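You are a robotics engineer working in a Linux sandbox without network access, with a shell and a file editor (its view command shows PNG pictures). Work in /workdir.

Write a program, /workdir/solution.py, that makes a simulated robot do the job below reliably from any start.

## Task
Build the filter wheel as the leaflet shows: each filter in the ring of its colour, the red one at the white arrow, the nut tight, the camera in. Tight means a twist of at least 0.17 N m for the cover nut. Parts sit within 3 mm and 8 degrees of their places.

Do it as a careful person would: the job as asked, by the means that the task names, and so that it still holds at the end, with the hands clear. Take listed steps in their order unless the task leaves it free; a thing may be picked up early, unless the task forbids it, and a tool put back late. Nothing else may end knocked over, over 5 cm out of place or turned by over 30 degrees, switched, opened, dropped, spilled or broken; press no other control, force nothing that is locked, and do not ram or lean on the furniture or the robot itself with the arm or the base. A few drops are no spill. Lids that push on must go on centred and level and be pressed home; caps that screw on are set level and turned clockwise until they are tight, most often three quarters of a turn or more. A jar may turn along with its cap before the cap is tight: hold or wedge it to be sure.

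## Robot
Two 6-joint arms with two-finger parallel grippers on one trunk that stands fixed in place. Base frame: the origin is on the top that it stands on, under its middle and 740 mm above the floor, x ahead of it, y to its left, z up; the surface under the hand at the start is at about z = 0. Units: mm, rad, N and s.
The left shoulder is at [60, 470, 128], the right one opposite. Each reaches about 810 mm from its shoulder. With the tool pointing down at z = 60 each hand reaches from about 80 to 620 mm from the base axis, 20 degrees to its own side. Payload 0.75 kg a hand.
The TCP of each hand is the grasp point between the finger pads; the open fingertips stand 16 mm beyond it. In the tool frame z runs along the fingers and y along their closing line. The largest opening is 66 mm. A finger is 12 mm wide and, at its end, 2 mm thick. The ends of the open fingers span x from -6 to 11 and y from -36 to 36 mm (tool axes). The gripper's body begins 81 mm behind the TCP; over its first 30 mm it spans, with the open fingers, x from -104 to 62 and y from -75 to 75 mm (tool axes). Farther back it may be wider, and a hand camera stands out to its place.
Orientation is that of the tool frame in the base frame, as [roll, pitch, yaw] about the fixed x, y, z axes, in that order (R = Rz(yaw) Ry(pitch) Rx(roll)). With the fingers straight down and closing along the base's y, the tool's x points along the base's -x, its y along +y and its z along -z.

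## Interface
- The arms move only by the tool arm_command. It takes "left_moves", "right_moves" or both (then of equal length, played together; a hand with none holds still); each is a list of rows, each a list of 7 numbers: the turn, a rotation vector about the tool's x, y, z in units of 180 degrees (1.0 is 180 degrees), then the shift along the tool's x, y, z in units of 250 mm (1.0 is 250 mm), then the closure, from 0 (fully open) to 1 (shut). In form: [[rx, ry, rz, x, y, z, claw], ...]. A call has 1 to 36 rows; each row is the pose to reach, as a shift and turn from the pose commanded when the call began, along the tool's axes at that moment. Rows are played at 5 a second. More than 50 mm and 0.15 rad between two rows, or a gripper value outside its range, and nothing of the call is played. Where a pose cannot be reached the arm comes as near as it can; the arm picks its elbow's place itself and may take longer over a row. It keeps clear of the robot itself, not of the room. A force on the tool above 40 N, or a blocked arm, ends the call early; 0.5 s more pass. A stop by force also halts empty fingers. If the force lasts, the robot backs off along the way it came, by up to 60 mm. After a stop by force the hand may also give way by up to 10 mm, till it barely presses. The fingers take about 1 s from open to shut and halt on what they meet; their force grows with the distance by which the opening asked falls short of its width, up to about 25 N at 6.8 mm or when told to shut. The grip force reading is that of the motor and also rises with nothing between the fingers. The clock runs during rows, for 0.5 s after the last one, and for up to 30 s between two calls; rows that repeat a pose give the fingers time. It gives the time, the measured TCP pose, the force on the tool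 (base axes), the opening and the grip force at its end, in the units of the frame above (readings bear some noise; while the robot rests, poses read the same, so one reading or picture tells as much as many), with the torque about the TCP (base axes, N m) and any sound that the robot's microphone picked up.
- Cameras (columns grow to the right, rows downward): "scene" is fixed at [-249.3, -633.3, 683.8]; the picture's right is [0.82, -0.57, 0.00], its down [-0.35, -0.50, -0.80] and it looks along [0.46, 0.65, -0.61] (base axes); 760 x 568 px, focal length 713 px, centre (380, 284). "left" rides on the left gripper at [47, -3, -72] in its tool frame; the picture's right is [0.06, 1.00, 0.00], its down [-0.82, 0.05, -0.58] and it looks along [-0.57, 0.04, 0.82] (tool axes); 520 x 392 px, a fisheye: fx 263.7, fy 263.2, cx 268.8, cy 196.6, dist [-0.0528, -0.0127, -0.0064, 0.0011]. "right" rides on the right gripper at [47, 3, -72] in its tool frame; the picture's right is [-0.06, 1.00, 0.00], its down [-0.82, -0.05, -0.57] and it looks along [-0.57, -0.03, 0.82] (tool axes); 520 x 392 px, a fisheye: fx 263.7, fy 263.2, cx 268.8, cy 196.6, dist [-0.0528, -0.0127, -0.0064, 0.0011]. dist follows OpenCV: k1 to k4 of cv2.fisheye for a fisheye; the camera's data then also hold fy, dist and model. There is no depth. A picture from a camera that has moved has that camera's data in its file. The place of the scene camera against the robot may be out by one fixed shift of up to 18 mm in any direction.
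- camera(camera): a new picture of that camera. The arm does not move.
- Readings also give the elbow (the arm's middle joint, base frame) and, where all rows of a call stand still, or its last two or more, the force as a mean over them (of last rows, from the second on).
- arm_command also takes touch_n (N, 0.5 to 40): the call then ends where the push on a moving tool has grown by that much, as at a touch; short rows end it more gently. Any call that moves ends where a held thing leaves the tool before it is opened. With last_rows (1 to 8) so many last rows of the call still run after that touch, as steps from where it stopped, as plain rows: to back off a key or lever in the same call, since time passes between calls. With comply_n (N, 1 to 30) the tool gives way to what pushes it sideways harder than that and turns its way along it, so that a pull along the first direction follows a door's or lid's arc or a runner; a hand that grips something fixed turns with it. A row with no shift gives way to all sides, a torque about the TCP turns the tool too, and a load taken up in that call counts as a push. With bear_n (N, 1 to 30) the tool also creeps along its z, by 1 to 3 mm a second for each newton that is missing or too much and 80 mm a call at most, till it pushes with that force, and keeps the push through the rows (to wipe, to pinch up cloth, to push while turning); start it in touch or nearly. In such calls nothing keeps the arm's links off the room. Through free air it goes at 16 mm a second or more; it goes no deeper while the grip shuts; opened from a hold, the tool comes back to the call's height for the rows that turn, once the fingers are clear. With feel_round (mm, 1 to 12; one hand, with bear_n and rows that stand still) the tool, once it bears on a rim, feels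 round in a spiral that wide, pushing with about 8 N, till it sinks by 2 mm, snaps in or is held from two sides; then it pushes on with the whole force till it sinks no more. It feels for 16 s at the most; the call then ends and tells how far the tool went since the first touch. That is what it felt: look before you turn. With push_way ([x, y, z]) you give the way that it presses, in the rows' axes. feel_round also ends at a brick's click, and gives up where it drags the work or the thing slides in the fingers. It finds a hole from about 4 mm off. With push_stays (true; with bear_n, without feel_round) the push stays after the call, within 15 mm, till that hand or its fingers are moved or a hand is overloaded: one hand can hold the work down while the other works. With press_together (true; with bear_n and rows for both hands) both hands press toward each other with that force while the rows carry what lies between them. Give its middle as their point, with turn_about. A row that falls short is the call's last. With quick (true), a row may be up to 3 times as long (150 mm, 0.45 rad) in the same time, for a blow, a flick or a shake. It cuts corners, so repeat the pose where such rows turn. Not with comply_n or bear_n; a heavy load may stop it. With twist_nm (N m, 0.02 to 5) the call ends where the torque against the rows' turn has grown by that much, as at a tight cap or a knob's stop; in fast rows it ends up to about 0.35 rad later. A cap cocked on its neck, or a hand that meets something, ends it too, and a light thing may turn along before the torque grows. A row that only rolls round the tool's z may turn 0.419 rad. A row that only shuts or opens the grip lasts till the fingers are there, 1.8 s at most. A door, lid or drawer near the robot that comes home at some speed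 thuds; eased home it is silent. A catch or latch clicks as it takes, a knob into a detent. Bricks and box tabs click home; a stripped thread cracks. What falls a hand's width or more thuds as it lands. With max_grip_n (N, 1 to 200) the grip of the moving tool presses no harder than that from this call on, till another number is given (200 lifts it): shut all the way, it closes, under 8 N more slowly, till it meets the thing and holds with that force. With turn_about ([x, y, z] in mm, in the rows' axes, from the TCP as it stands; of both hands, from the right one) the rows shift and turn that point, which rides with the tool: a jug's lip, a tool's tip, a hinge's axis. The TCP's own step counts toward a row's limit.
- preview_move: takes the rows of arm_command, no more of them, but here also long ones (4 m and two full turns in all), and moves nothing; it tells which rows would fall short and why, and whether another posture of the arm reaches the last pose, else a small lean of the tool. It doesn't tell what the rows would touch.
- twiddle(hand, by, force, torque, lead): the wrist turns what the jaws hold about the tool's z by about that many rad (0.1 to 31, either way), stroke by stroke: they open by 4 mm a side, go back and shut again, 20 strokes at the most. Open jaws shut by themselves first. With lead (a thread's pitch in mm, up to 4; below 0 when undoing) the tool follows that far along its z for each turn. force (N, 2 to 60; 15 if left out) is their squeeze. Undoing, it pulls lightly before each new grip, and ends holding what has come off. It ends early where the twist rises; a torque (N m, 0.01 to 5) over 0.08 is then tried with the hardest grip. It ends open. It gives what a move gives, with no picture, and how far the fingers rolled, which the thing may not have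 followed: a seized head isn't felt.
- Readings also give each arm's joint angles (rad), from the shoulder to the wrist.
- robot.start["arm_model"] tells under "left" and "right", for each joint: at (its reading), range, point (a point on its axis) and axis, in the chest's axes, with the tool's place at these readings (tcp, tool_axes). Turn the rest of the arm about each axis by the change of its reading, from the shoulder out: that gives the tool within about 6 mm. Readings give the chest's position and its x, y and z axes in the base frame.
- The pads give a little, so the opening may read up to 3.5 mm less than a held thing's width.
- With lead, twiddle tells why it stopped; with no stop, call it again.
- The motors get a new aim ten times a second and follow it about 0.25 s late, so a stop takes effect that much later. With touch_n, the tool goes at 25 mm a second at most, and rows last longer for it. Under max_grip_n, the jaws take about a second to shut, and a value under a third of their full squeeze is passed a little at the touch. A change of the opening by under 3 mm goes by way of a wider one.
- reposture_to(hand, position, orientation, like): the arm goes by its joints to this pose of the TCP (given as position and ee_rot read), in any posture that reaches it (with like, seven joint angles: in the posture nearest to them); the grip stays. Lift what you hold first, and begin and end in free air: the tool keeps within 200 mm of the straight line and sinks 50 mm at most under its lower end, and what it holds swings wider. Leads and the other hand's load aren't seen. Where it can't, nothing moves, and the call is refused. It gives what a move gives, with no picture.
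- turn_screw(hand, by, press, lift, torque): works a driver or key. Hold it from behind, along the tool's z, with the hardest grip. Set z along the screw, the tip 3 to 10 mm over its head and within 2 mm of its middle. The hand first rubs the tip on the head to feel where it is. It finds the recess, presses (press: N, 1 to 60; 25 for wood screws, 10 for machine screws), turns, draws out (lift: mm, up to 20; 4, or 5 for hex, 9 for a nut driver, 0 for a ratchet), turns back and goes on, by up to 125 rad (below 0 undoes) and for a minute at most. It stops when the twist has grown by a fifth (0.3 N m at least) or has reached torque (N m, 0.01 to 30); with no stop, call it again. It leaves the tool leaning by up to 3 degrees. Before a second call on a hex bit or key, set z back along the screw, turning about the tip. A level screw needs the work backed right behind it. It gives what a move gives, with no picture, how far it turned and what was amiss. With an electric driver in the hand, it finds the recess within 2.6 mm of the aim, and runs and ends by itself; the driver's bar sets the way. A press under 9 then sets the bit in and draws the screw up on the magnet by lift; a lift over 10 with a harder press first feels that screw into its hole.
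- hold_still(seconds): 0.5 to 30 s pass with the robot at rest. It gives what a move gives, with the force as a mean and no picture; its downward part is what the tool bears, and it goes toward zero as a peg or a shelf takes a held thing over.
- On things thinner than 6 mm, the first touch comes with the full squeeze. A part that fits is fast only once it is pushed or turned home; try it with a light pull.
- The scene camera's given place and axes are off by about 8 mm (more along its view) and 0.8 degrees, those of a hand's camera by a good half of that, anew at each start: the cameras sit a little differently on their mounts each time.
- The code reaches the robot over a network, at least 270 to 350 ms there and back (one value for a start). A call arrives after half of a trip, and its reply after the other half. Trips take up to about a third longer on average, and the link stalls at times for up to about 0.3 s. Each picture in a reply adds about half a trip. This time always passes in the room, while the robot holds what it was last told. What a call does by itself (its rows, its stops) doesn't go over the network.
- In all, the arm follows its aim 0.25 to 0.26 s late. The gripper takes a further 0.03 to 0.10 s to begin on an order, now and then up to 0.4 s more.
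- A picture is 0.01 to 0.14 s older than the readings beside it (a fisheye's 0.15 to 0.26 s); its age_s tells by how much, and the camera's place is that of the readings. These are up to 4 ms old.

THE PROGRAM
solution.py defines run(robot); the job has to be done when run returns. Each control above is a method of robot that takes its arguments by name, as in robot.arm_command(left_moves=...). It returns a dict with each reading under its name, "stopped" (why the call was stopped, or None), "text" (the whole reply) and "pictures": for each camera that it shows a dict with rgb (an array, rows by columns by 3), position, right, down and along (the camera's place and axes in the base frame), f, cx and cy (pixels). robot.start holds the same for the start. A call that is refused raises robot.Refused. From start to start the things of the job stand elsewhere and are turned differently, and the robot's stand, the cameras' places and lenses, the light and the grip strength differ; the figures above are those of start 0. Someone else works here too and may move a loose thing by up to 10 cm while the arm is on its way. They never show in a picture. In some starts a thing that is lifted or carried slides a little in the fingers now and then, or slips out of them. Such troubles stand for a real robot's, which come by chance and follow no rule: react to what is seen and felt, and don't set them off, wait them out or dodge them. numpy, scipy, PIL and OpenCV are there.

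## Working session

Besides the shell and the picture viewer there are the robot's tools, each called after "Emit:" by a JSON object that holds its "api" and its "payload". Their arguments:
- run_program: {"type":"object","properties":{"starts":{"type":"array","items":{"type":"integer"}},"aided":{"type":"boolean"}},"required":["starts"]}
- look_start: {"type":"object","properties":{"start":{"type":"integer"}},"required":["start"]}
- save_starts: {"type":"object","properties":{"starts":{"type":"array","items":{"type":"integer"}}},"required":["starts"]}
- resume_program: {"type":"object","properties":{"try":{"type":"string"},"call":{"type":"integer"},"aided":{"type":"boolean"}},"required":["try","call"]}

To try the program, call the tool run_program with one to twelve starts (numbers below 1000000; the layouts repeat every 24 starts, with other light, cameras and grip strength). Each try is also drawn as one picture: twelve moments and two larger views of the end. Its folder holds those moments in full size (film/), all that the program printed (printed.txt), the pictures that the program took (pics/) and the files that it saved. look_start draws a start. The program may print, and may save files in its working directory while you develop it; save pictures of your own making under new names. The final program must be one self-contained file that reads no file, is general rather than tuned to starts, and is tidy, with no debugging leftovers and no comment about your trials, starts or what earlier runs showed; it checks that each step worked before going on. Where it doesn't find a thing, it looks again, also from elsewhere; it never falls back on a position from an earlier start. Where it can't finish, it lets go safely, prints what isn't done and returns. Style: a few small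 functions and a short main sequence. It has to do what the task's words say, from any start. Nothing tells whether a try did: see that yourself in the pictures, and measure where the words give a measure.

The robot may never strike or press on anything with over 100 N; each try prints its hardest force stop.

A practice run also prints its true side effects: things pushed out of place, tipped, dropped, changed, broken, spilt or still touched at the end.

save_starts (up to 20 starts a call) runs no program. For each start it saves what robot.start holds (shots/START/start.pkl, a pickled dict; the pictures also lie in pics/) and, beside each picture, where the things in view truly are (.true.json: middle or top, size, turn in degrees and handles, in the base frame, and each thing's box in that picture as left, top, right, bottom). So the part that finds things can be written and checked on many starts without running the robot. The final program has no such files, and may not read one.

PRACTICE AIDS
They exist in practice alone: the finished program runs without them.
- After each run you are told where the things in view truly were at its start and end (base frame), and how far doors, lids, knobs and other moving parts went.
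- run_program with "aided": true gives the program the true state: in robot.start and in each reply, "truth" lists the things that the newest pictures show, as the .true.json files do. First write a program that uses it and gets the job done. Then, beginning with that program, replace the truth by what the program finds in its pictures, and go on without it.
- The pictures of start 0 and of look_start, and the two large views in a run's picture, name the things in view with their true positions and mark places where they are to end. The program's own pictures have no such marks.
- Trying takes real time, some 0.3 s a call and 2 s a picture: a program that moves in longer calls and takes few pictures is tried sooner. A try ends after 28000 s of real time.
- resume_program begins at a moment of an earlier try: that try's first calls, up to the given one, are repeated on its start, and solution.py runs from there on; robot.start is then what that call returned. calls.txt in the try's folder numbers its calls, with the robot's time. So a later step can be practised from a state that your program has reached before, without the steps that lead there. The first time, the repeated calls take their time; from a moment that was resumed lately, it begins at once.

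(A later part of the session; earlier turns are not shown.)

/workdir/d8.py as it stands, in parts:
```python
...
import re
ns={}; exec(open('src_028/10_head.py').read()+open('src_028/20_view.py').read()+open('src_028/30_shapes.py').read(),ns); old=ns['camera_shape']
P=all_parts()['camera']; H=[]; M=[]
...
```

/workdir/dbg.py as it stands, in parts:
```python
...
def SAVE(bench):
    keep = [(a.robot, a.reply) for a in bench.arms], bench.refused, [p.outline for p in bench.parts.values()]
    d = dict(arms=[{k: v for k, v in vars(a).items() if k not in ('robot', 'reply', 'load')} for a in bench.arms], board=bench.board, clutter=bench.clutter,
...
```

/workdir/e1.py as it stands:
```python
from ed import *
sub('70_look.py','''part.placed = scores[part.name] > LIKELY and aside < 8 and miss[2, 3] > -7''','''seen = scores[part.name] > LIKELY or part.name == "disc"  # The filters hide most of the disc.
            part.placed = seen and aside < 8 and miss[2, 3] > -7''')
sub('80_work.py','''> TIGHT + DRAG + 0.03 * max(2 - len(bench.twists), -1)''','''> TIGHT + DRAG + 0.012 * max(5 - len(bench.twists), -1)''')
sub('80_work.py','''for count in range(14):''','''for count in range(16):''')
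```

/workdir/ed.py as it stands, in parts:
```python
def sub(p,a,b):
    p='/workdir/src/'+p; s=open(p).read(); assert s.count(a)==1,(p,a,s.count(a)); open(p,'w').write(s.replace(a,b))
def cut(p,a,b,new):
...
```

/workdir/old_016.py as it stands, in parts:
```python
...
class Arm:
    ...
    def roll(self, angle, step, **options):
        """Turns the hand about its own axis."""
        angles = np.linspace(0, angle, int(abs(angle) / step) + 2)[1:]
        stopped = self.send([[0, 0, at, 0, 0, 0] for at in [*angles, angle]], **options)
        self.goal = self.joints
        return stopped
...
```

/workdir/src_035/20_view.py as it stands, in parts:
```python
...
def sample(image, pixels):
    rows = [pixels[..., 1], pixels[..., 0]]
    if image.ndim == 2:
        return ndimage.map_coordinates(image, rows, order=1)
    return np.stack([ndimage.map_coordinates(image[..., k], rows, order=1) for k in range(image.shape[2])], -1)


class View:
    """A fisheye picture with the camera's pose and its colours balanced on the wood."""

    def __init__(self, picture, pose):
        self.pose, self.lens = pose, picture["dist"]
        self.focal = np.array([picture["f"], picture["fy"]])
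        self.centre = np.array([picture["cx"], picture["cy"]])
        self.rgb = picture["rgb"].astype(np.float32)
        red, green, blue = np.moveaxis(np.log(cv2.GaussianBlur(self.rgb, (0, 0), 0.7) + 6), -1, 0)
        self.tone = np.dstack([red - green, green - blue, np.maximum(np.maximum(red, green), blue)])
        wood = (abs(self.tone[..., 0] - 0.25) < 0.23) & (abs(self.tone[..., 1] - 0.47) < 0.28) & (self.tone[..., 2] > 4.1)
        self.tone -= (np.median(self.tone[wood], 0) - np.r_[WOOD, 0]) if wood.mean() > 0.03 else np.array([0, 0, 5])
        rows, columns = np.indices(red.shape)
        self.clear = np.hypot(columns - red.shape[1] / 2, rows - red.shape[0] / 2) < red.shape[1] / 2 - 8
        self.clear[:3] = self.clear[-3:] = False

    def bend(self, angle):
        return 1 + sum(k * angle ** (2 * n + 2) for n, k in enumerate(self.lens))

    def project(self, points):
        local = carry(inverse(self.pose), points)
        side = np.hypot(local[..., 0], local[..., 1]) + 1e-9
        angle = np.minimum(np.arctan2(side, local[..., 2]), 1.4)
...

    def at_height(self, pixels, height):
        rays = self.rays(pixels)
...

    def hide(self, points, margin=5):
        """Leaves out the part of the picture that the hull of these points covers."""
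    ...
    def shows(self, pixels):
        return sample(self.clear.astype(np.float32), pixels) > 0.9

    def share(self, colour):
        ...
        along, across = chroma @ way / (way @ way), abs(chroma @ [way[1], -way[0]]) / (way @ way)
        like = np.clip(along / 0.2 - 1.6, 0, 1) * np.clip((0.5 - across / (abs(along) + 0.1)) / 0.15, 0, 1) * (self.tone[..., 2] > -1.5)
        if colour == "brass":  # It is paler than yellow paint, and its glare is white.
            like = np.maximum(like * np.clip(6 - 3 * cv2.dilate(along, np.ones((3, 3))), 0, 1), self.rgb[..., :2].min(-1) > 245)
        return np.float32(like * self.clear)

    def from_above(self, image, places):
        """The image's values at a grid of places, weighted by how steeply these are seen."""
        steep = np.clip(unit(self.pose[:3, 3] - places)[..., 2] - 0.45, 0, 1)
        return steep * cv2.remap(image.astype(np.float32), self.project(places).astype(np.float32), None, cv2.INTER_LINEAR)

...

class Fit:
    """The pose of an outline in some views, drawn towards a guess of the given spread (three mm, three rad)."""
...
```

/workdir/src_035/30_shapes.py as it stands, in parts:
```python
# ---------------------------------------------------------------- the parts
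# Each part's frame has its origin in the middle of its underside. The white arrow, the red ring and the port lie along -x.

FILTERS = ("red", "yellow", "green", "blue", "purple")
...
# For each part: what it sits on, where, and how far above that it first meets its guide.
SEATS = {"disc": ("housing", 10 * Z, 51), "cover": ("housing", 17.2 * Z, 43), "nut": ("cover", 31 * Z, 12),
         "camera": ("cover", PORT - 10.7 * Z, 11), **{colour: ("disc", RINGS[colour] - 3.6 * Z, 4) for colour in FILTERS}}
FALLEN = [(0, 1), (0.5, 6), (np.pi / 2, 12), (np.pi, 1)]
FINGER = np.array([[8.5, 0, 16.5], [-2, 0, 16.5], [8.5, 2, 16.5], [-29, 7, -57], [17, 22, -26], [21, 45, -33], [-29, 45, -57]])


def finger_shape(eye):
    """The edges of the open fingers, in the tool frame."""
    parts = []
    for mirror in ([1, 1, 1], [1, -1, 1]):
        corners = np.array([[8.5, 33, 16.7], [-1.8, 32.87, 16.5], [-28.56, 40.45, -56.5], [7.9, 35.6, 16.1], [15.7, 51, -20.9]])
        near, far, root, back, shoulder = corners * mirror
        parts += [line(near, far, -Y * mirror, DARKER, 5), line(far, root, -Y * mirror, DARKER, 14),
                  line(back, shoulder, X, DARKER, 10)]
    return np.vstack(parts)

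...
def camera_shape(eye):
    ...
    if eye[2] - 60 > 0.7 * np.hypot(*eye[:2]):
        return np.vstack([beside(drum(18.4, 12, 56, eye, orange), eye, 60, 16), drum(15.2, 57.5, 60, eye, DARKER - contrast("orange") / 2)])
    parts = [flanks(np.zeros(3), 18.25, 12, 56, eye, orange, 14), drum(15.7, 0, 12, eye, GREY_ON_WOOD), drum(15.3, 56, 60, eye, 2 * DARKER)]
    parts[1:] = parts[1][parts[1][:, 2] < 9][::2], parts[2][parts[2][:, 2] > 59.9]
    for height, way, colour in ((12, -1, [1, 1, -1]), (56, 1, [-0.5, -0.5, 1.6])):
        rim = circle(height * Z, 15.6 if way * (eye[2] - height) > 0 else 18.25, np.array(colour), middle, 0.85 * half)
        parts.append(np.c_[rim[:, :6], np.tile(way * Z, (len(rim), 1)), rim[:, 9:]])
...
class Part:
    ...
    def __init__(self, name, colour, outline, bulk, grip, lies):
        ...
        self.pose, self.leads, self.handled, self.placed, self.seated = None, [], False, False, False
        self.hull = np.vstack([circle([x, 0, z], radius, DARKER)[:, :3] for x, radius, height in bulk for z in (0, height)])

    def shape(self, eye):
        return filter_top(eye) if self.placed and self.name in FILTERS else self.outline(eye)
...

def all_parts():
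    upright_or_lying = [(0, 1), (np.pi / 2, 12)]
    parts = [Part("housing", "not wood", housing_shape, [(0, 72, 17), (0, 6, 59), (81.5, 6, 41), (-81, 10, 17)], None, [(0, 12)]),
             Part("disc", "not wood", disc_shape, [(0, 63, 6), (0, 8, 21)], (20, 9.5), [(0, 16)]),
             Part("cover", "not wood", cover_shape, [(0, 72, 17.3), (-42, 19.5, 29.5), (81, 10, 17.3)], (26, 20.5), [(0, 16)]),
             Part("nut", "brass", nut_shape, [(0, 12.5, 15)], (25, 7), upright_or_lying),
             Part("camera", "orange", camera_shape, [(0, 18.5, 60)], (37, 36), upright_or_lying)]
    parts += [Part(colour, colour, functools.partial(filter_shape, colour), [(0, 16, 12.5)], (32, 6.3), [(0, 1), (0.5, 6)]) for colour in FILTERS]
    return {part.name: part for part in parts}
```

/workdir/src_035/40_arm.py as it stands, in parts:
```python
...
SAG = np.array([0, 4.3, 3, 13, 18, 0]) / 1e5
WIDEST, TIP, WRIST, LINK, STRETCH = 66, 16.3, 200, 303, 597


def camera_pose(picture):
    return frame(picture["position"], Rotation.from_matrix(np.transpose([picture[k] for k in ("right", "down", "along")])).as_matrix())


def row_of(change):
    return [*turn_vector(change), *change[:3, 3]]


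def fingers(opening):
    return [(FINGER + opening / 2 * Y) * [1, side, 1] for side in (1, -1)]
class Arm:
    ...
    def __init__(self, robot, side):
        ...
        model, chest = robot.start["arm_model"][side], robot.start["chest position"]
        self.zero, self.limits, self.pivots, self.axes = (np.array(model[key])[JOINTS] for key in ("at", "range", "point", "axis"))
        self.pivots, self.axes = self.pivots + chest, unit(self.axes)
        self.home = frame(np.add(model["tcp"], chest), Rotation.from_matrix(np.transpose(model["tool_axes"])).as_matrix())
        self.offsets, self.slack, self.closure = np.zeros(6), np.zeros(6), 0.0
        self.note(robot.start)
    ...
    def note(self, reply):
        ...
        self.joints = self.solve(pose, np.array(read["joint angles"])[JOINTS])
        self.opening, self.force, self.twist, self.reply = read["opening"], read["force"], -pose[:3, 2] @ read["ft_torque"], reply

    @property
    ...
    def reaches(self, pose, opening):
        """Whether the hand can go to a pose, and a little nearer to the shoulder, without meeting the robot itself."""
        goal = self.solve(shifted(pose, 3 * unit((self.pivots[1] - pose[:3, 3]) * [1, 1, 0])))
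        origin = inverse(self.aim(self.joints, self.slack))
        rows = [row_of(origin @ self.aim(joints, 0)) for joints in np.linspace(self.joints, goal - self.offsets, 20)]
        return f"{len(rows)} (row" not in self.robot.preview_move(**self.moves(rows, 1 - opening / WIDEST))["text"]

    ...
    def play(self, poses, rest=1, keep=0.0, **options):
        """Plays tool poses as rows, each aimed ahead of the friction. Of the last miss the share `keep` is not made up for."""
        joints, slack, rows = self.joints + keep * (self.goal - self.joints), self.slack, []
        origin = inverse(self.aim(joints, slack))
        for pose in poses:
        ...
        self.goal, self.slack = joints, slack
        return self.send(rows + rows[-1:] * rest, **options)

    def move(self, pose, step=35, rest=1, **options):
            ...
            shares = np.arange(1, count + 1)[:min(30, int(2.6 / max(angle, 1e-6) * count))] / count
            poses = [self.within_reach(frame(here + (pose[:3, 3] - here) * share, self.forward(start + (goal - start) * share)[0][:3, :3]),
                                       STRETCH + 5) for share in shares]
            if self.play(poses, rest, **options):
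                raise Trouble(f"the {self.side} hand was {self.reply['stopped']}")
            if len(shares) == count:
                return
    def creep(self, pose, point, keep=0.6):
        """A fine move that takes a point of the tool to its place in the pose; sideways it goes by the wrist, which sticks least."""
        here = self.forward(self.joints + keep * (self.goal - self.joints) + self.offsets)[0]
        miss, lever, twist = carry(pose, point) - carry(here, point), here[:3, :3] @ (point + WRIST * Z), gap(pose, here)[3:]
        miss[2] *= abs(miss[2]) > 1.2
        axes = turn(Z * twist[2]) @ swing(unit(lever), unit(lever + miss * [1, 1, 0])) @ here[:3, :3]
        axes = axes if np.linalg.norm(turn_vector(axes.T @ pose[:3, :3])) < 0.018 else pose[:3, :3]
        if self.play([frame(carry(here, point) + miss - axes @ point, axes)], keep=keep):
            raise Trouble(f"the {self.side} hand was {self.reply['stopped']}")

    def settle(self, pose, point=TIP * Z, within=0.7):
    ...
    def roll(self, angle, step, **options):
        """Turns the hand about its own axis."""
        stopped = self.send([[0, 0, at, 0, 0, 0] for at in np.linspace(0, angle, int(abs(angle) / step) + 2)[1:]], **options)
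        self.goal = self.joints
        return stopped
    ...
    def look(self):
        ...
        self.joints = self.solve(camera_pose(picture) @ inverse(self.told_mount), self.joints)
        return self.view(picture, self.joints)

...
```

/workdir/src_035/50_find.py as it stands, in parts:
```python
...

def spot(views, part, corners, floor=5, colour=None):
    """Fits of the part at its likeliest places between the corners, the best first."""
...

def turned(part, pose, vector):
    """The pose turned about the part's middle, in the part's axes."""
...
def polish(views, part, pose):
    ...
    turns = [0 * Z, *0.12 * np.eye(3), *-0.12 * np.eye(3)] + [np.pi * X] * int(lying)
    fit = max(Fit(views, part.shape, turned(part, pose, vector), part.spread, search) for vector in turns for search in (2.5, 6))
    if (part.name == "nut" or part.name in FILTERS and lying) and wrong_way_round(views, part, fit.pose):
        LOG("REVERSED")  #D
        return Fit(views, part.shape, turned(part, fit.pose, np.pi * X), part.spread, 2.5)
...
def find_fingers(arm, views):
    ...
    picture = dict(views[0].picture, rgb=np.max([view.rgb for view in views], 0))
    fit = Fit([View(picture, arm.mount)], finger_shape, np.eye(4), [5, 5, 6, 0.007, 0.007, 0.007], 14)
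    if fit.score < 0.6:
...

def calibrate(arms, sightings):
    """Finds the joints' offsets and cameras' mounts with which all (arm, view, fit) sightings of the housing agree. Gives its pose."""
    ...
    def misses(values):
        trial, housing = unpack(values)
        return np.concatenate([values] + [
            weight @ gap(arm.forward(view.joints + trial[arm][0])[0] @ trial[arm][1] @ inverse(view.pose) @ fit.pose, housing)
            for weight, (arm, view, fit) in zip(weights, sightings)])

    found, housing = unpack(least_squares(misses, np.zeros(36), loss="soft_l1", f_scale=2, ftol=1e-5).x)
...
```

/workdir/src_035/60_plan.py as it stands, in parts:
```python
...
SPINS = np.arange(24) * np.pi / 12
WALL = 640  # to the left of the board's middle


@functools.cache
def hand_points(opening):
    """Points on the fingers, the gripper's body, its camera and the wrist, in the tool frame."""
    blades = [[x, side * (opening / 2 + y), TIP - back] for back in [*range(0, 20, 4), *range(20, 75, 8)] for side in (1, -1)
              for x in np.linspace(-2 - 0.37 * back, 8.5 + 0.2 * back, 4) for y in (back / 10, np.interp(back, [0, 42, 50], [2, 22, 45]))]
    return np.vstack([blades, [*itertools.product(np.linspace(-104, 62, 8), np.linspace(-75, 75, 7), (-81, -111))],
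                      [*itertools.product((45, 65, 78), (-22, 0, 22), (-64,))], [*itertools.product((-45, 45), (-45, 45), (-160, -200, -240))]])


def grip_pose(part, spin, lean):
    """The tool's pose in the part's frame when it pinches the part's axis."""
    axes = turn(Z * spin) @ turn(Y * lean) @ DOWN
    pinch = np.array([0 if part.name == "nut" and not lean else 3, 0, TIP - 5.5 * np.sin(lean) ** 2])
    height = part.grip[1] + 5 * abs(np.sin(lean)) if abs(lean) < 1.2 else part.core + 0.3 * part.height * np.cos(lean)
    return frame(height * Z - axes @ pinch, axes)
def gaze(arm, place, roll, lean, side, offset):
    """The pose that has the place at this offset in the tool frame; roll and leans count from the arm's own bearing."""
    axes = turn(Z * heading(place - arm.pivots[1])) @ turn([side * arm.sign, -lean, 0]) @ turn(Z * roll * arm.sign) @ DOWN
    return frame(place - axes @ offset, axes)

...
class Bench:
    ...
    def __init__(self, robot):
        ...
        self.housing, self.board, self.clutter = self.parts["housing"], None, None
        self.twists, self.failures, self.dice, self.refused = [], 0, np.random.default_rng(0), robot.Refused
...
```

```bash
cd /workdir && cat > t1.py <<'EOF'
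from ed import *
# ---- view
f='20_view.py'
sub(f,'''    if image.ndim == 2:
        return ndimage.map_coordinates(image, rows, order=1)
    return np.stack([ndimage.map_coordinates(image[..., k], rows, order=1) for k in range(image.shape[2])], -1)
''','''    if image.ndim == 2:
        return ndimage.map_coordinates(image, rows, np.float32, order=1)
    return np.stack([sample(image[..., k], pixels) for k in range(image.shape[2])], -1)
''')
cut(f,'class View:','    def bend(','''class View:
    """A fisheye picture, its colours balanced on the wood, with the joint readings at which it was taken."""

    def __init__(self, picture, joints=None):
        self.picture, self.joints, self.rgb, self.lens = picture, joints, picture["rgb"], picture["dist"]
        self.focal = np.array([picture["f"], picture["fy"]])
        self.centre = np.array([picture["cx"], picture["cy"]])
        red, green, blue = np.moveaxis(np.log(cv2.GaussianBlur(np.float32(self.rgb), (0, 0), 0.7) + 6), -1, 0)
        self.tone = np.dstack([red - green, green - blue, np.maximum(np.maximum(red, green), blue)])
        wood = (abs(self.tone[..., :2] - [0.25, 0.47]) < [0.23, 0.28]).all(-1) & (self.tone[..., 2] > 4.1)
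        self.tone -= (np.median(self.tone[wood], 0) - np.r_[WOOD, 0]) if wood.mean() > 0.03 else np.array([0, 0, 5])
        self.pose = self.clear = None

    def seen_from(self, pose):
        """Sets the camera's pose. All of the picture but its rim counts as clear."""
        height, width = self.rgb.shape[:2]
        rows, columns = np.indices((height, width))
        self.pose, self.clear = pose, np.hypot(columns - width / 2, rows - height / 2) < width / 2 - 8
        self.clear[:3] = self.clear[-3:] = False
        return self

''')
sub(f,"        return sample(self.clear.astype(np.float32), pixels) > 0.9","        return sample(self.clear.view(np.uint8), pixels) > 0.9")
sub(f,'''        like = np.clip(along / 0.2 - 1.6, 0, 1) * np.clip((0.5 - across / (abs(along) + 0.1)) / 0.15, 0, 1) * (self.tone[..., 2] > -1.5)
        if colour == "brass":  # It is paler than yellow paint, and its glare is white.
            like = np.maximum(like * np.clip(6 - 3 * cv2.dilate(along, np.ones((3, 3))), 0, 1), self.rgb[..., :2].min(-1) > 245)
''','''        like = np.clip(along / 0.2 - 1.6, 0, 1) * np.clip((0.5 - across / (abs(along) + 0.1)) / 0.15, 0, 1)
        like *= self.tone[..., 2] > -1.5
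        if colour == "brass":  # It is paler than yellow paint, and its glare is white.
            pale = np.clip(6 - 3 * cv2.dilate(along, np.ones((3, 3))), 0, 1)
            like = np.maximum(like * pale, self.rgb[..., :2].min(-1) > 245)
''')
sub(f,"        return steep * cv2.remap(image.astype(np.float32), self.project(places).astype(np.float32), None, cv2.INTER_LINEAR)",
      "        return steep * cv2.remap(np.float32(image), np.float32(self.project(places)), None, cv2.INTER_LINEAR)")
cut(f,'class Fit:',None,'''def edge_misses(view, poses, points, edges, normals):
    """For each pose, by how many pixels the points miss their edges."""
    placed = points @ poses[:, :3, :3].transpose(0, 2, 1) + poses[:, None, :3, 3]
    return ((view.project(placed) - edges) * normals).sum(-1)


class Fit:
    """The pose of an outline in some views, drawn towards a guess of the given spread (three mm, three rad)."""

    def __init__(self, views, shape, guess, spread, search=4):
        self.pose, prior = guess, np.diag(1 / np.square(spread))
        distance = min(np.linalg.norm(view.pose[:3, 3] - guess[:3, 3]) for view in views)
        widest = max(3, search * views[0].focal[0] / distance)
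        for reach in [widest, *np.geomspace(widest, 2, 2 + int(2.5 * np.log(widest / 2))), 2]:
            outlines = [shape(carry(inverse(self.pose), view.pose[:3, 3])) for view in views]
            found = [find_edges(view, self.pose, outline, reach) for view, outline in zip(views, outlines)]
            trust = np.concatenate([edges[3] for edges in found])
            for _ in range(2):
                poses = np.array([nudge(self.pose, change) for change in np.vstack([np.zeros(6), 1e-4 * np.eye(6)])])
                misses = np.hstack([edge_misses(view, poses, *edges[:3]) for view, edges in zip(views, found)])
                miss, slopes = misses[0], (misses[1:] - misses[0]) / 1e-4
                weighted = slopes * trust / (1 + (miss / (0.22 * reach)) ** 2) / (0.5 * reach) ** 2
                self.certainty = weighted @ slopes.T
                pull = weighted @ miss + prior @ gap(self.pose, guess)
                self.pose = nudge(self.pose, -np.linalg.solve(self.certainty + prior, pull))
        self.score = (trust * np.exp(-miss ** 2)).sum() / max(len(trust), 0.35 * sum(map(len, outlines)))

    def __lt__(self, other):
        return self.score < other.score


''')

# ---- shapes
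f='30_shapes.py'
sub(f,"# Each part's frame has its origin in the middle of its underside. The white arrow, the red ring and the port lie along -x.",
      "# Each part's frame has its origin in the middle of its underside.\n# The white arrow, the red ring and the camera's port lie along -x.")
cut(f,'SEATS = {','def finger_shape','''SEATS = {"disc": ("housing", 10 * Z, 51), "cover": ("housing", 17.2 * Z, 43),
         "nut": ("cover", 31 * Z, 12), "camera": ("cover", PORT - 10.7 * Z, 11),
         **{colour: ("disc", RINGS[colour] - 3.6 * Z, 4) for colour in FILTERS}}
# The ways in which a round part may lie after a fall, as (tilt, number of headings).
FALLEN = [(0, 1), (0.5, 6), (np.pi / 2, 12), (np.pi, 1)]


''')
sub(f,'''    parts = []
    for mirror in ([1, 1, 1], [1, -1, 1]):
        corners = np.array([[8.5, 33, 16.7], [-1.8, 32.87, 16.5], [-28.56, 40.45, -56.5], [7.9, 35.6, 16.1], [15.7, 51, -20.9]])
''','''    corners = np.array([[8.5, 33, 16.7], [-1.8, 32.87, 16.5], [-28.56, 40.45, -56.5],
                        [7.9, 35.6, 16.1], [15.7, 51, -20.9]])
    parts = []
    for mirror in ([1, 1, 1], [1, -1, 1]):
''')
sub(f,'''        return np.vstack([beside(drum(18.4, 12, 56, eye, orange), eye, 60, 16), drum(15.2, 57.5, 60, eye, DARKER - contrast("orange") / 2)])
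    parts = [flanks(np.zeros(3), 18.25, 12, 56, eye, orange, 14), drum(15.7, 0, 12, eye, GREY_ON_WOOD), drum(15.3, 56, 60, eye, 2 * DARKER)]
    parts[1:] = parts[1][parts[1][:, 2] < 9][::2], parts[2][parts[2][:, 2] > 59.9]
''','''        return np.vstack([beside(drum(18.4, 12, 56, eye, orange), eye, 60, 16),
                          drum(15.2, 57.5, 60, eye, DARKER - contrast("orange") / 2)])
    nose, cap = drum(15.7, 0, 12, eye, GREY_ON_WOOD), drum(15.3, 56, 60, eye, 2 * DARKER)
    parts = [flanks(np.zeros(3), 18.25, 12, 56, eye, orange, 14), nose[nose[:, 2] < 9][::2], cap[cap[:, 2] > 59.9]]
''')
sub(f,'''        self.hull = np.vstack([circle([x, 0, z], radius, DARKER)[:, :3] for x, radius, height in bulk for z in (0, height)])
''','''        self.hull = np.vstack([circle([x, 0, z], radius, DARKER)[:, :3]
                               for x, radius, height in bulk for z in (0, height)])
''')
cut(f,'def all_parts','    return {part.name','''def all_parts():
    upright_or_lying, flat_or_leaning = [(0, 1), (np.pi / 2, 12)], [(0, 1), (0.5, 6)]
    housing_bulk = [(0, 72, 17), (0, 6, 59), (81.5, 6, 41), (-81, 10, 17)]
    cover_bulk = [(0, 72, 17.3), (-42, 19.5, 29.5), (81, 10, 17.3)]
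    parts = [Part("housing", "not wood", housing_shape, housing_bulk, None, [(0, 12)]),
             Part("disc", "not wood", disc_shape, [(0, 63, 6), (0, 8, 21)], (20, 9.5), [(0, 16)]),
             Part("cover", "not wood", cover_shape, cover_bulk, (26, 20.5), [(0, 16)]),
             Part("nut", "brass", nut_shape, [(0, 12.5, 15)], (25, 7), upright_or_lying),
             Part("camera", "orange", camera_shape, [(0, 18.5, 60)], (37, 36), upright_or_lying)]
    parts += [Part(colour, colour, functools.partial(filter_shape, colour), [(0, 16, 12.5)], (32, 6.3), flat_or_leaning)
              for colour in FILTERS]
''')

# ---- arm
f='40_arm.py'
sub(f,'''WIDEST, TIP, WRIST, LINK, STRETCH = 66, 16.3, 200, 303, 597


def camera_pose(picture):
    return frame(picture["position"], Rotation.from_matrix(np.transpose([picture[k] for k in ("right", "down", "along")])).as_matrix())
''','''WIDEST, TIP, WRIST, LINK, STRETCH = 66, 16.3, 200, 303, 597
FINGER = np.array([[8.5, 0, 16.5], [-2, 0, 16.5], [8.5, 2, 16.5], [-29, 7, -57],
                   [17, 22, -26], [21, 45, -33], [-29, 45, -57]])


def frame_of(position, axes):
    return frame(position, Rotation.from_matrix(np.transpose(axes)).as_matrix())


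def camera_pose(picture):
    return frame_of(picture["position"], [picture[key] for key in ("right", "down", "along")])
''')
sub(f,'''        self.zero, self.limits, self.pivots, self.axes = (np.array(model[key])[JOINTS] for key in ("at", "range", "point", "axis"))
        self.pivots, self.axes = self.pivots + chest, unit(self.axes)
        self.home = frame(np.add(model["tcp"], chest), Rotation.from_matrix(np.transpose(model["tool_axes"])).as_matrix())
''','''        self.zero, self.limits, pivots, axes = (np.array(model[key])[JOINTS] for key in ("at", "range", "point", "axis"))
        self.pivots, self.axes = pivots + chest, unit(axes)
        self.home = frame_of(np.add(model["tcp"], chest), model["tool_axes"])
''')
sub(f,'''        self.opening, self.force, self.twist, self.reply = read["opening"], read["force"], -pose[:3, 2] @ read["ft_torque"], reply
''','''        self.reply, self.opening, self.force = reply, read["opening"], read["force"]
        self.twist = -pose[:3, 2] @ read["ft_torque"]
''')
sub(f,'''        goal = self.solve(shifted(pose, 3 * unit((self.pivots[1] - pose[:3, 3]) * [1, 1, 0])))
''','''        goal = self.solve(shifted(pose, 3 * unit((self.pivots[1] - pose[:3, 3]) * [1, 1, 0])))
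        if goal is None:
            return False
''')
sub(f,'''        """Plays tool poses as rows, each aimed ahead of the friction. Of the last miss the share `keep` is not made up for."""
''','''        """Plays tool poses as rows, each aimed ahead of the friction.
        Of the last move's miss the share `keep` is not made up for."""
''')
sub(f,'''        return self.send(rows + rows[-1:] * rest, **options)
''','''        if stopped := self.send(rows + rows[-1:] * rest, **options):
            raise Trouble(f"the {self.side} hand was {stopped}")
''')
sub(f,'''            poses = [self.within_reach(frame(here + (pose[:3, 3] - here) * share, self.forward(start + (goal - start) * share)[0][:3, :3]),
                                       STRETCH + 5) for share in shares]
            if self.play(poses, rest, **options):
                raise Trouble(f"the {self.side} hand was {self.reply['stopped']}")
''','''            poses = [frame(here + (pose[:3, 3] - here) * share, self.forward(start + (goal - start) * share)[0][:3, :3])
                     for share in shares]
            self.play([self.within_reach(stop, STRETCH + 5) for stop in poses], rest, **options)
''')
sub(f,'''        """A fine move that takes a point of the tool to its place in the pose; sideways it goes by the wrist, which sticks least."""
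''','''        """A fine move that takes a point of the tool to its place in the pose.
        Sideways it goes by the wrist, which sticks least."""
''')
sub(f,'''        miss, lever, twist = carry(pose, point) - carry(here, point), here[:3, :3] @ (point + WRIST * Z), gap(pose, here)[3:]
        miss[2] *= abs(miss[2]) > 1.2
        axes = turn(Z * twist[2]) @ swing''','''        miss, lever = carry(pose, point) - carry(here, point), here[:3, :3] @ (point + WRIST * Z)
        miss[2] *= abs(miss[2]) > 1.2
        axes = turn(Z * gap(pose, here)[5]) @ swing''')
sub(f,'''        if self.play([frame(carry(here, point) + miss - axes @ point, axes)], keep=keep):
            raise Trouble(f"the {self.side} hand was {self.reply['stopped']}")
''','''        self.play([frame(carry(here, point) + miss - axes @ point, axes)], keep=keep)
''')
sub(f,'''        stopped = self.send([[0, 0, at, 0, 0, 0] for at in np.linspace(0, angle, int(abs(angle) / step) + 2)[1:]], **options)
''','''        angles = np.linspace(0, angle, int(abs(angle) / step) + 2)[1:]
        stopped = self.send([[0, 0, at, 0, 0, 0] for at in angles], **options)
''')
cut(f,'        return self.view(picture, self.joints)',None,'''        return self.locate(View(picture, self.joints))

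    def locate(self, view):
        """Gives the view its pose by the arm's present calibration, and leaves out the fingers."""
        tool = self.forward(view.joints + self.offsets)[0]
        view.seen_from(tool @ self.mount)
        for finger in fingers(self.opening):
            view.hide(carry(tool, finger), 3)
        return view


''')

# ---- find
f='50_find.py'
cut(f,'def spot(','def turned(','''def best_views(views, place):
    """The two nearest views of a place."""
    def remoteness(view):
        return np.linalg.norm(view.pose[:3, 3] - place) / (view.shows(view.project(place[None]))[0] + 0.1)

    return sorted(views, key=remoteness)[:2]


def spot(views, part, corners, floor=5, colour=None):
    """Fits of the part at its likeliest places between the corners, the best first."""
    fits, search = [], 3 + part.radius / 10
    for place, match in blobs(views, part, corners, floor, colour or part.colour):
        best = best_views(views, place)
        fits.append(max(Fit(best, part.shape, guess, part.spread, search) for guess in part.guesses(place, floor)))
        fits[-1].score *= min(1, 0.3 + 1.5 * match)
    return sorted(fits, reverse=True)


''')
sub(f,'''    fit = max(Fit(views, part.shape, turned(part, pose, vector), part.spread, search) for vector in turns for search in (2.5, 6))
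''','''    fit = max(Fit(views, part.shape, turned(part, pose, vector), part.spread, search)
              for vector in turns for search in (2.5, 6))
''')
sub(f,'''    fit = Fit([View(picture, arm.mount)], finger_shape,''','''    fit = Fit([View(picture).seen_from(arm.mount)], finger_shape,''')
cut(f,'def calibrate(',None,'''def weight_of(fit):
    """The matrix that scales a miss of this fit's pose to its uncertainty."""
    least = np.diag(np.square([0.3, 0.3, 0.3, 0.002, 0.002, 0.002]))
    return np.linalg.inv(np.linalg.cholesky(np.linalg.inv(fit.certainty + 1e-3 * np.eye(6)) + least))


def calibrate(arms, sightings):
    """Finds the joints' offsets and cameras' mounts with which all (arm, view, fit) sightings of the housing agree.
    Gives the housing's pose."""
    if min(sum(sighting[0] is arm for sighting in sightings) for arm in arms) < 3:
        raise Trouble("the housing is not seen well enough")
    base, tips = levelled(sightings[0][2].pose), frame(TIP * Z)
    base[2, 3] = BOARD
    arm_spread = [0.03, 0.02, 0.02, 0.05, 0.03, 0.04] + [0.3] * 3 + [0.004] * 3
    spread = np.array([arm_spread, arm_spread, [50, 50, 1.5, 0.002, 0.002, 1] * 2])
    seen = [(arm, view.joints, inverse(view.pose) @ fit.pose, weight_of(fit)) for arm, view, fit in sightings]

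    def unpack(values):
        *rows, last = values.reshape(3, 12) * spread
        trial = {arm: (row[:6], nudge(tips, row[6:]) @ inverse(tips) @ arm.mount) for arm, row in zip(arms, rows)}
        return trial, nudge(base, last[:6])

    def misses(values):
        trial, housing = unpack(values)
        return np.hstack([values] + [weight @ gap(arm.forward(joints + trial[arm][0])[0] @ trial[arm][1] @ pose, housing)
                                     for arm, joints, pose, weight in seen])

    found, housing = unpack(least_squares(misses, np.zeros(36), loss="soft_l1", f_scale=2, ftol=1e-5).x)
    for arm in arms:
        arm.offsets, arm.mount = found[arm]
    return housing


''')

# ---- plan
f='60_plan.py'
cut(f,'    blades = [[x','def grip_pose','''    blades = [[x, side * (opening / 2 + y), TIP - back]
              for back in [*range(0, 20, 4), *range(20, 75, 8)] for side in (1, -1)
              for x in np.linspace(-2 - 0.37 * back, 8.5 + 0.2 * back, 4)
              for y in (back / 10, np.interp(back, [0, 42, 50], [2, 22, 45]))]
    body = itertools.product(np.linspace(-104, 62, 8), np.linspace(-75, 75, 7), (-81, -111))
    camera = itertools.product((45, 65, 78), (-22, 0, 22), (-64,))
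    wrist = itertools.product((-45, 45), (-45, 45), (-160, -200, -240))
    return np.array([*blades, *body, *camera, *wrist])


''')
sub(f,'''    axes = turn(Z * heading(place - arm.pivots[1])) @ turn([side * arm.sign, -lean, 0]) @ turn(Z * roll * arm.sign) @ DOWN
''','''    bearing = turn(Z * heading(place - arm.pivots[1]))
    axes = bearing @ turn([side * arm.sign, -lean, 0]) @ turn(Z * roll * arm.sign) @ DOWN
''')
sub(f,'''        self.twists, self.failures, self.dice, self.refused = [], 0, np.random.default_rng(0), robot.Refused
''','''        self.twists, self.failures, self.dice = [], 0, np.random.default_rng(0)
        self.troubles = Trouble, robot.Refused, np.linalg.LinAlgError
''')
cut(f,'    def map_clutter','    def crowding','''    def known(self):
        return [part for part in self.parts.values() if part.pose is not None]

    def map_clutter(self, views):
        """Notes what stands behind the board. A wide thing rises away from the robot, as the leaflet does;
        any other is taken for a box."""
        taken = (fuse(views, "clutter", self.ground)[0] > 0.7) & (self.ground[..., 0] > self.board[0, 3] + 105)
        for part in self.known():
            taken &= np.linalg.norm((self.ground - part.middle())[..., :2], axis=-1) > max(part.radius, part.height / 2)
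        taken = ndimage.binary_closing(ndimage.binary_opening(taken, np.ones((2, 2))), np.ones((2, 2)))
        taken = ndimage.binary_fill_holes(taken)
        boxes = ndimage.binary_opening(taken, np.ones((12, 12)))
        sheets = ndimage.binary_dilation(ndimage.binary_opening(boxes, np.ones((5, 40))), iterations=12, mask=taken)
        depth = 4 * np.cumsum(np.maximum.accumulate(sheets), 0)
        heights = np.where(depth > 0, np.minimum(2 * depth, 270), 70 * boxes)
        outside, nearest = ndimage.distance_transform_edt(heights == 0, 4, return_indices=True)
        inside = np.maximum(ndimage.distance_transform_edt(heights, 4) - 4, 0)
        self.clutter = np.float32([heights[tuple(nearest)], inside - outside + 2])

    def intrusion(self, points):
        """How deep each point lies in something, or below zero how far it is from the nearest thing."""
        cells = (points[:, :2] - self.ground[0, 0, :2]).T / 4
        height, inset = (ndimage.map_coordinates(layer, cells, order=1, mode="nearest") for layer in self.clutter)
        x, y, z = carry(inverse(self.board), points).T
        depths = [np.minimum(0.45 * (height - points[:, 2]), inset + 0.05 * z),
                  np.min([100 - abs(x), 360 - abs(y), -z], 0), -BOARD - z, y - WALL]
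        solids = [(np.eye(4), TRUNK), *((frame(arm.pivots[1] * [1, 1, 0]), SHOULDER) for arm in self.arms)]
        for pose, bulk in solids + [(part.pose, part.bulk) for part in self.known()]:
            x, y, z = carry(inverse(pose), points).T
            depths += [np.minimum(radius - np.hypot(x - middle, y), height / 2 - abs(z - height / 2))
                       for middle, radius, height in bulk]
        return np.max(depths, 0)

''')
sub(f,'''WALL = 640  # to the left of the board's middle
''','''WALL = 640  # to the left of the board's middle
TRUNK, SHOULDER = [(0, 52, 110), (0, 35, 900)], [(0, 80, 150), (0, 105, 20)]
''')
cut(f,'        crowding, wrist = self.crowding','        joints = arm.solve(pose) if','''        crowding = self.crowding(pose, opening) - self.failures
        wrist = carry(pose, -WRIST * Z) + 25 * Z - arm.pivots[1]
        cost = (5 * max(crowding, 0) + 0.2 * max(crowding + 6, 0) + 2 * (1 + pose[2, 2])
                + np.interp(arm.elbow_room(shifted(pose, 30 * Z)), [12, 22, 45], [30, 5, 0])
                + np.interp(np.linalg.norm(wrist), [550, 585, 602, 612], [0, 2, 10, 30])
                + max(170 - np.hypot(*wrist[:2]), 0) / 2 + 2 * self.failures * self.dice.random())
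''')
cut(f,'    def grips(','        return sorted(options','''    def grips(self, arm, part, place, leans):
        """Grips with their costs, both where the part lies and at the place it goes to; the best first."""
        options = []
        for lean in {*leans, *np.negative(leans)}:
            grips = [grip_pose(part, spin, lean) for spin in SPINS]
            takes, puts = (np.array([self.cost(arm, pose @ grip, part.grip[0] + 12) for grip in grips])
                           for pose in (part.pose, place))
            costs = takes + (puts.min() if part.round else puts) + np.interp(lean, [-0.5, 0, 0.5], [2, 0, 5])
            options += zip(costs, grips)
''')
sub(f,'''        """A grip and where to go with it: the part's seat (None), else a free place to stand it on, else one to lay it on."""
''','''        """A grip and where to go with it: the part's seat (None), else a free place to stand it or lay it on."""
''')
sub(f,'''        loose = part.handled and not (part.placed or part.round or part.pose is None)
        return bool(loose and np.hypot(*(part.middle() - self.housing.middle())[:2]) < part.radius + self.housing.radius)
''','''        if not part.handled or part.placed or part.round or part.pose is None:
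            return False
        return bool(np.hypot(*(part.middle() - self.housing.middle())[:2]) < part.radius + self.housing.radius)
''')
sub(f,"for other in self.parts.values() if other.pose is not None]","for other in self.known()]")
sub(f,'''        """Goes up, across and down to a pose, no higher than needed, and by way of the board if the straight way is blocked."""
''','''        """Goes up, across and down to a pose, no higher than needed; by way of the board if it has to."""
''')

# ---- look
f='70_look.py'
cut(f,'SWEEP = ','MIDDLE =','''# (bearing, roll) of the looks over the table, and (roll, lean, side lean, distance) of the looks at the housing
SWEEP = [(0.15, -1.57), (-0.25, -1.57), (-0.7, -1.57), (-1.15, -1.57), (-1.6, -1.57),
         (-1.4, 1.57), (-0.95, 1.57), (-0.5, 1.57), (-0.08, 1.57)]
GAZES = [(0, 0.3, 0, 190), (1, 0.5, -0.2, 130), (2, 0.2, 0.2, 120), (0, 0.1, 0, 115),
         (-2, 0.2, -0.2, 120), (-1, 0.5, 0.2, 130), (0, 0.3, 0, 120)]
''')
sub(f,'''    """Whether a fit is rather of something else: a part of like size, an empty ring, or the blue window under the red ring."""
''','''    """Whether a fit is rather of a part of like size, an empty ring, or the blue window under the red ring."""
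''')
sub(f,"    others = [other for other in bench.parts.values() if other is not part and other.pose is not None]\n",
      "    others = [other for other in bench.known() if other is not part]\n")
cut(f,'def survey(','    for part in (bench.parts[name] for name in ORDER):','''def look_round(arm, housing):
    """Looks over the table, then at the housing from all sides. Gives both sets of views and the housing's place."""
    wide = sweep(arm)
    find_fingers(arm, wide)
    fits = [fit for view in wide[2:8] for fit in spot([arm.locate(view)], housing, MIDDLE)]
    if not fits or max(fits).score < LIKELY:
        raise Trouble("the housing is nowhere to be seen")
    place = max(fits).pose[:3, 3] * [1, 1, 0] + BOARD * Z
    close = look_from(arm, [gaze(arm, place, *angles, distance * Z) for *angles, distance in GAZES])
    arm.move(shifted(arm.pose, 60 * Z), rest=0)
    arm.move(lookout(arm), rest=0)
    return wide, close, place


def survey(bench):
    """Looks over the table with both hands, calibrates both arms on the housing and notes where everything is."""
    housing = bench.housing
    bench.arms[1].move(lookout(bench.arms[1], roll=-1.57))
    rounds = [(arm, *look_round(arm, housing)) for arm in bench.arms]
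    sightings = [(arm, view, fit) for arm, _, close, place in rounds for view in close
                 for fit in spot([view], housing, around(place, 45))[:1] if fit.score > 0.62]
    housing.pose = calibrate(bench.arms, sightings)
    sightings = [(arm, view, Fit([arm.locate(view)], housing.shape, housing.pose, housing.spread))
                 for arm, _, close, _ in rounds for view in close]
    LOG("sightings", *["%.2f" % sighting[2].score for sighting in sightings])  #D
    bench.board = housing.pose = calibrate(bench.arms, [sighting for sighting in sightings if sighting[2].score > 0.42])
    housing.placed, bench.arms[0].wall = True, bench.board[1, 3] + WALL
    views = [arm.locate(view) for arm, wide, _, _ in rounds for view in wide]
''')
sub(f,'''        if fit.score > (0.39 if trusting and near and part.round else SURE if trusting and near or part.placed else 0.6):
''','''        expected = near and trusting
        if fit.score > (0.39 if expected and part.round else SURE if expected or part.placed else 0.6):
''')
sub(f,'''    fit = max(Fit([view], part.outline, arm.held, np.array([2.5, 0.4, 2.5, 0.02, 0.12, 0.05]), search) for search in (2.5, 7))
''','''    fit = max(Fit([view], part.outline, arm.held, [2.5, 0.4, 2.5, 0.02, 0.12, 0.05], search) for search in (2.5, 7))
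''')
sub(f,'''    """Fits those of the named parts that are on the wheel, from the top down, each hiding what lies behind it. Gives their scores."""
''','''    """Fits those of the named parts that are on the wheel, from the top down, each hiding what lies behind it.
    Gives their scores."""
''')
sub(f,'''            others = [bench.seat(part)] if part.round else [turned(part, part.pose, Z * spin) for spin in (0.2, -0.2, 0.4, -0.4)]
''','''            spun = [turned(part, part.pose, Z * spin) for spin in (0.2, -0.2, 0.4, -0.4)]
            others = [bench.seat(part)] if part.round else spun
''')
sub(f,'''            part.seated = part.placed and part is not nut and aside < 2.5 * slop and spin < 0.04 * slop and miss[2, 3] < 2.5 and tilt(miss) < 0.1
''','''            home = aside < 2.5 * slop and spin < 0.04 * slop and miss[2, 3] < 2.5 and tilt(miss) < 0.1
            part.seated = part.placed and home and part is not nut
''')

# ---- work
f='80_work.py'
sub(f,'''    tool = frame(carry(fit.pose, (nut.grip[1] + TIP) * Z), swing(arm.pose[:3, 2], -bench.seat(nut)[:3, 2]) @ arm.pose[:3, :3])
''','''    axes = swing(arm.pose[:3, 2], -bench.seat(nut)[:3, 2]) @ arm.pose[:3, :3]
    tool = frame(carry(fit.pose, (nut.grip[1] + TIP) * Z), axes)
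''')
sub(f,"nut.pose, np.array([3, 3, 2, 0.01, 0.01, 1]), 4)","nut.pose, [3, 3, 2, 0.01, 0.01, 1], 4)")
sub(f,'''    """Takes the part to its seat; one that cannot be gripped for that, or that hides the wheel, is first set down on a better place."""
''','''    """Takes the part to its seat. One that cannot be gripped for that, or that hides the wheel,
    is only set down on a better place."""
''')
s=open('/workdir/src/'+f).read()
s=s.replace("suppress(Trouble, bench.refused)","suppress(*bench.troubles)").replace("except (Trouble, bench.refused) as","except bench.troubles as")
open('/workdir/src/'+f,'w').write(s)
EOF
python3 t1.py && sed -i 's/bench.refused, /bench.troubles, /' dbg.py && grep -n "refused\|\.view(" *.py src/*.py | grep -v "^solution\|^old_\|^[a-z][0-9]*.py" ; export OMP_NUM_THREADS=1; python3 mem.py; grep -n "" src/*.py | grep -v '#D$' | awk '{l=$0; sub(/^[^:]*:[^:]*:/,"",l); if (length(l)>120) print length(l) " " $0}'
```

```text
dev.py:35:        find_fingers(A,[A.view(l[2],l[3]) for l in L if l[1]=='survey']); out[side]=(A,L)
stage.py:13:            except (Trouble, bench.refused) as trouble:
src/20_view.py:72:        return sample(self.clear.view(np.uint8), pixels) > 0.9
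imports 98 MB 1 s
pics 126 MB 1 s
survey 240 MB 41 s
[('housing', array([261.75,  59.26,   7.49])), ('disc', array([281.54, 226.3 ,   7.97])), ('cover', array([ 168.04, -214.93,    7.75])), ('nut', array([ 146.36, -328.37,    3.12])), ('camera', array([ 417.68, -238.94,    4.2 ]))]
121 src/40_arm.py:35:        self.zero, self.limits, pivots, axes = (np.array(model[key])[JOINTS] for key in ("at", "range", "point", "axis"))
121 src/50_find.py:131:        return np.hstack([values] + [weight @ gap(arm.forward(joints + trial[arm][0])[0] @ trial[arm][1] @ pose, housing)
```

```bash
cd /workdir && cat > t2.py <<'EOF'
from ed import *
sub('40_arm.py','''        self.zero, self.limits, pivots, axes = (np.array(model[key])[JOINTS] for key in ("at", "range", "point", "axis"))
        self.pivots, self.axes = pivots + chest, unit(axes)
''','''        self.zero, self.limits = np.array(model["at"])[JOINTS], np.array(model["range"])[JOINTS]
        self.pivots, self.axes = np.add(model["point"], chest)[JOINTS], unit(np.array(model["axis"])[JOINTS])
''')
sub('50_find.py','''        return np.hstack([values] + [weight @ gap(arm.forward(joints + trial[arm][0])[0] @ trial[arm][1] @ pose, housing)
                                     for arm, joints, pose, weight in seen])
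''','''        return np.concatenate([values] + [
            weight @ gap(arm.forward(joints + trial[arm][0])[0] @ trial[arm][1] @ pose, housing)
            for arm, joints, pose, weight in seen])
''')
EOF
python3 t2.py; sed -i 's/except (Trouble, bench.refused) as/except bench.troubles as/' stage.py; ./build.sh && python3 - <<'EOF'
import ast,re
s=open('/workdir/solution.py').read(); t=ast.parse(s)
names=[n.name for n in ast.walk(t) if isinstance(n,(ast.FunctionDef,ast.ClassDef))]
names+=[x.id for n in t.body if isinstance(n,ast.Assign) for tt in n.targets for x in ast.walk(tt) if isinstance(x,ast.Name)]
for n in names:
    if len(re.findall(r'\b'+n+r'\b',s))<2: print('unused',n)
print(max(map(len,s.split('\n'))))
print(sorted([(n.end_lineno-n.lineno+1,n.name) for n in ast.walk(t) if isinstance(n,ast.FunctionDef)])[-12:])
import builtins,symtable
g=set(names)|set(dir(builtins))|{'np','cv2','ndimage','least_squares','Rotation','contextlib','functools','itertools'}
def walk(tb):
    for y in tb.get_symbols():
        if y.is_global() and y.get_name() not in g: print('undefined',y.get_name(),tb.get_name())
    for c in tb.get_children(): walk(c)
walk(symtable.symtable(s,'s','exec'))
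print(re.findall(r'[^\n]\n\n(?:def|class) \w+|\n\n\n\n\w+',s))
EOF
./build.sh dbg.py
```

```text
1345 solution.py
unused run
unused at_height
unused __lt__
120
[(15, 'play'), (16, 'share'), (17, '__init__'), (17, 'refit'), (17, 'survey'), (19, 'grasp'), (22, 'build'), (23, 'find_edges'), (24, 'review'), (26, 'calibrate'), (26, 'insert'), (29, 'find')]
undefined k top
undefined colour top
undefined radius top
['y\n\ndef turn', '.\n\ndef edge']
1422 solution.py
```

```bash
cd /workdir && python3 - <<'EOF'
from ed import *
cut('20_view.py','    def at_height(','    def hide(','')
EOF
grep -n "rays(" src/*.py; ./build.sh dbg.py
```

```text
src/20_view.py:52:    def rays(self, pixels):
1418 solution.py
```

```bash
cd /workdir && python3 - <<'EOF'
from ed import *
cut('20_view.py','    def rays(','    def hide(','')
EOF
./build.sh dbg.py; sed -n 1,60p src/20_view.py
```

```text
1411 solution.py
# ---------------------------------------------------------------- pictures

# A colour is (log red/green, log green/blue); a contrast adds log brightness and is inside less outside.
WOOD = np.array([0.19, 0.37])
COLOURS = {"red": (0.93, 0.28), "yellow": (0.17, 1.35), "green": (-0.68, 0.62), "blue": (-0.33, -0.5),
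           "purple": (0.37, -0.55), "orange": (0.68, 1.0), "brass": (0.25, 1.05)}
DARKER, LIGHTER = np.array([0, 0, -1.0]), np.array([0, 0, 1.0])
GREY_ON_WOOD, BLACK_ON_WOOD = np.r_[-WOOD, 0], np.r_[-WOOD, -0.3]


def contrast(colour, behind=(0, 0)):
    return np.r_[np.subtract(COLOURS[colour], behind), 0]


def sample(image, pixels):
    rows = [pixels[..., 1], pixels[..., 0]]
    if image.ndim == 2:
        return ndimage.map_coordinates(image, rows, np.float32, order=1)
    return np.stack([sample(image[..., k], pixels) for k in range(image.shape[2])], -1)


class View:
    """A fisheye picture, its colours balanced on the wood, with the joint readings at which it was taken."""

    def __init__(self, picture, joints=None):
        self.picture, self.joints, self.rgb, self.lens = picture, joints, picture["rgb"], picture["dist"]
        self.focal = np.array([picture["f"], picture["fy"]])
        self.centre = np.array([picture["cx"], picture["cy"]])
        red, green, blue = np.moveaxis(np.log(cv2.GaussianBlur(np.float32(self.rgb), (0, 0), 0.7) + 6), -1, 0)
        self.tone = np.dstack([red - green, green - blue, np.maximum(np.maximum(red, green), blue)])
        wood = (abs(self.tone[..., :2] - [0.25, 0.47]) < [0.23, 0.28]).all(-1) & (self.tone[..., 2] > 4.1)
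        self.tone -= (np.median(self.tone[wood], 0) - np.r_[WOOD, 0]) if wood.mean() > 0.03 else np.array([0, 0, 5])
        self.pose = self.clear = None

    def seen_from(self, pose):
        """Sets the camera's pose. All of the picture but its rim counts as clear."""
        height, width = self.rgb.shape[:2]
        rows, columns = np.indices((height, width))
        self.pose, self.clear = pose, np.hypot(columns - width / 2, rows - height / 2) < width / 2 - 8
        self.clear[:3] = self.clear[-3:] = False
        return self

    def bend(self, angle):
        return 1 + sum(k * angle ** (2 * n + 2) for n, k in enumerate(self.lens))

    def project(self, points):
        local = carry(inverse(self.pose), points)
        side = np.hypot(local[..., 0], local[..., 1]) + 1e-9
        angle = np.minimum(np.arctan2(side, local[..., 2]), 1.4)
        return local[..., :2] * (angle * self.bend(angle) / side)[..., None] * self.focal + self.centre

    def hide(self, points, margin=5):
        """Leaves out the part of the picture that the hull of these points covers."""
        mask = np.zeros(self.clear.shape, np.uint8)
        hull = cv2.convexHull(np.int32(self.project(points).round()))
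        cv2.fillConvexPoly(mask, hull, 1)
        cv2.polylines(mask, [hull], True, 1, 2 * margin + 1)
        self.clear &= mask == 0

    def shows(self, pixels):
```

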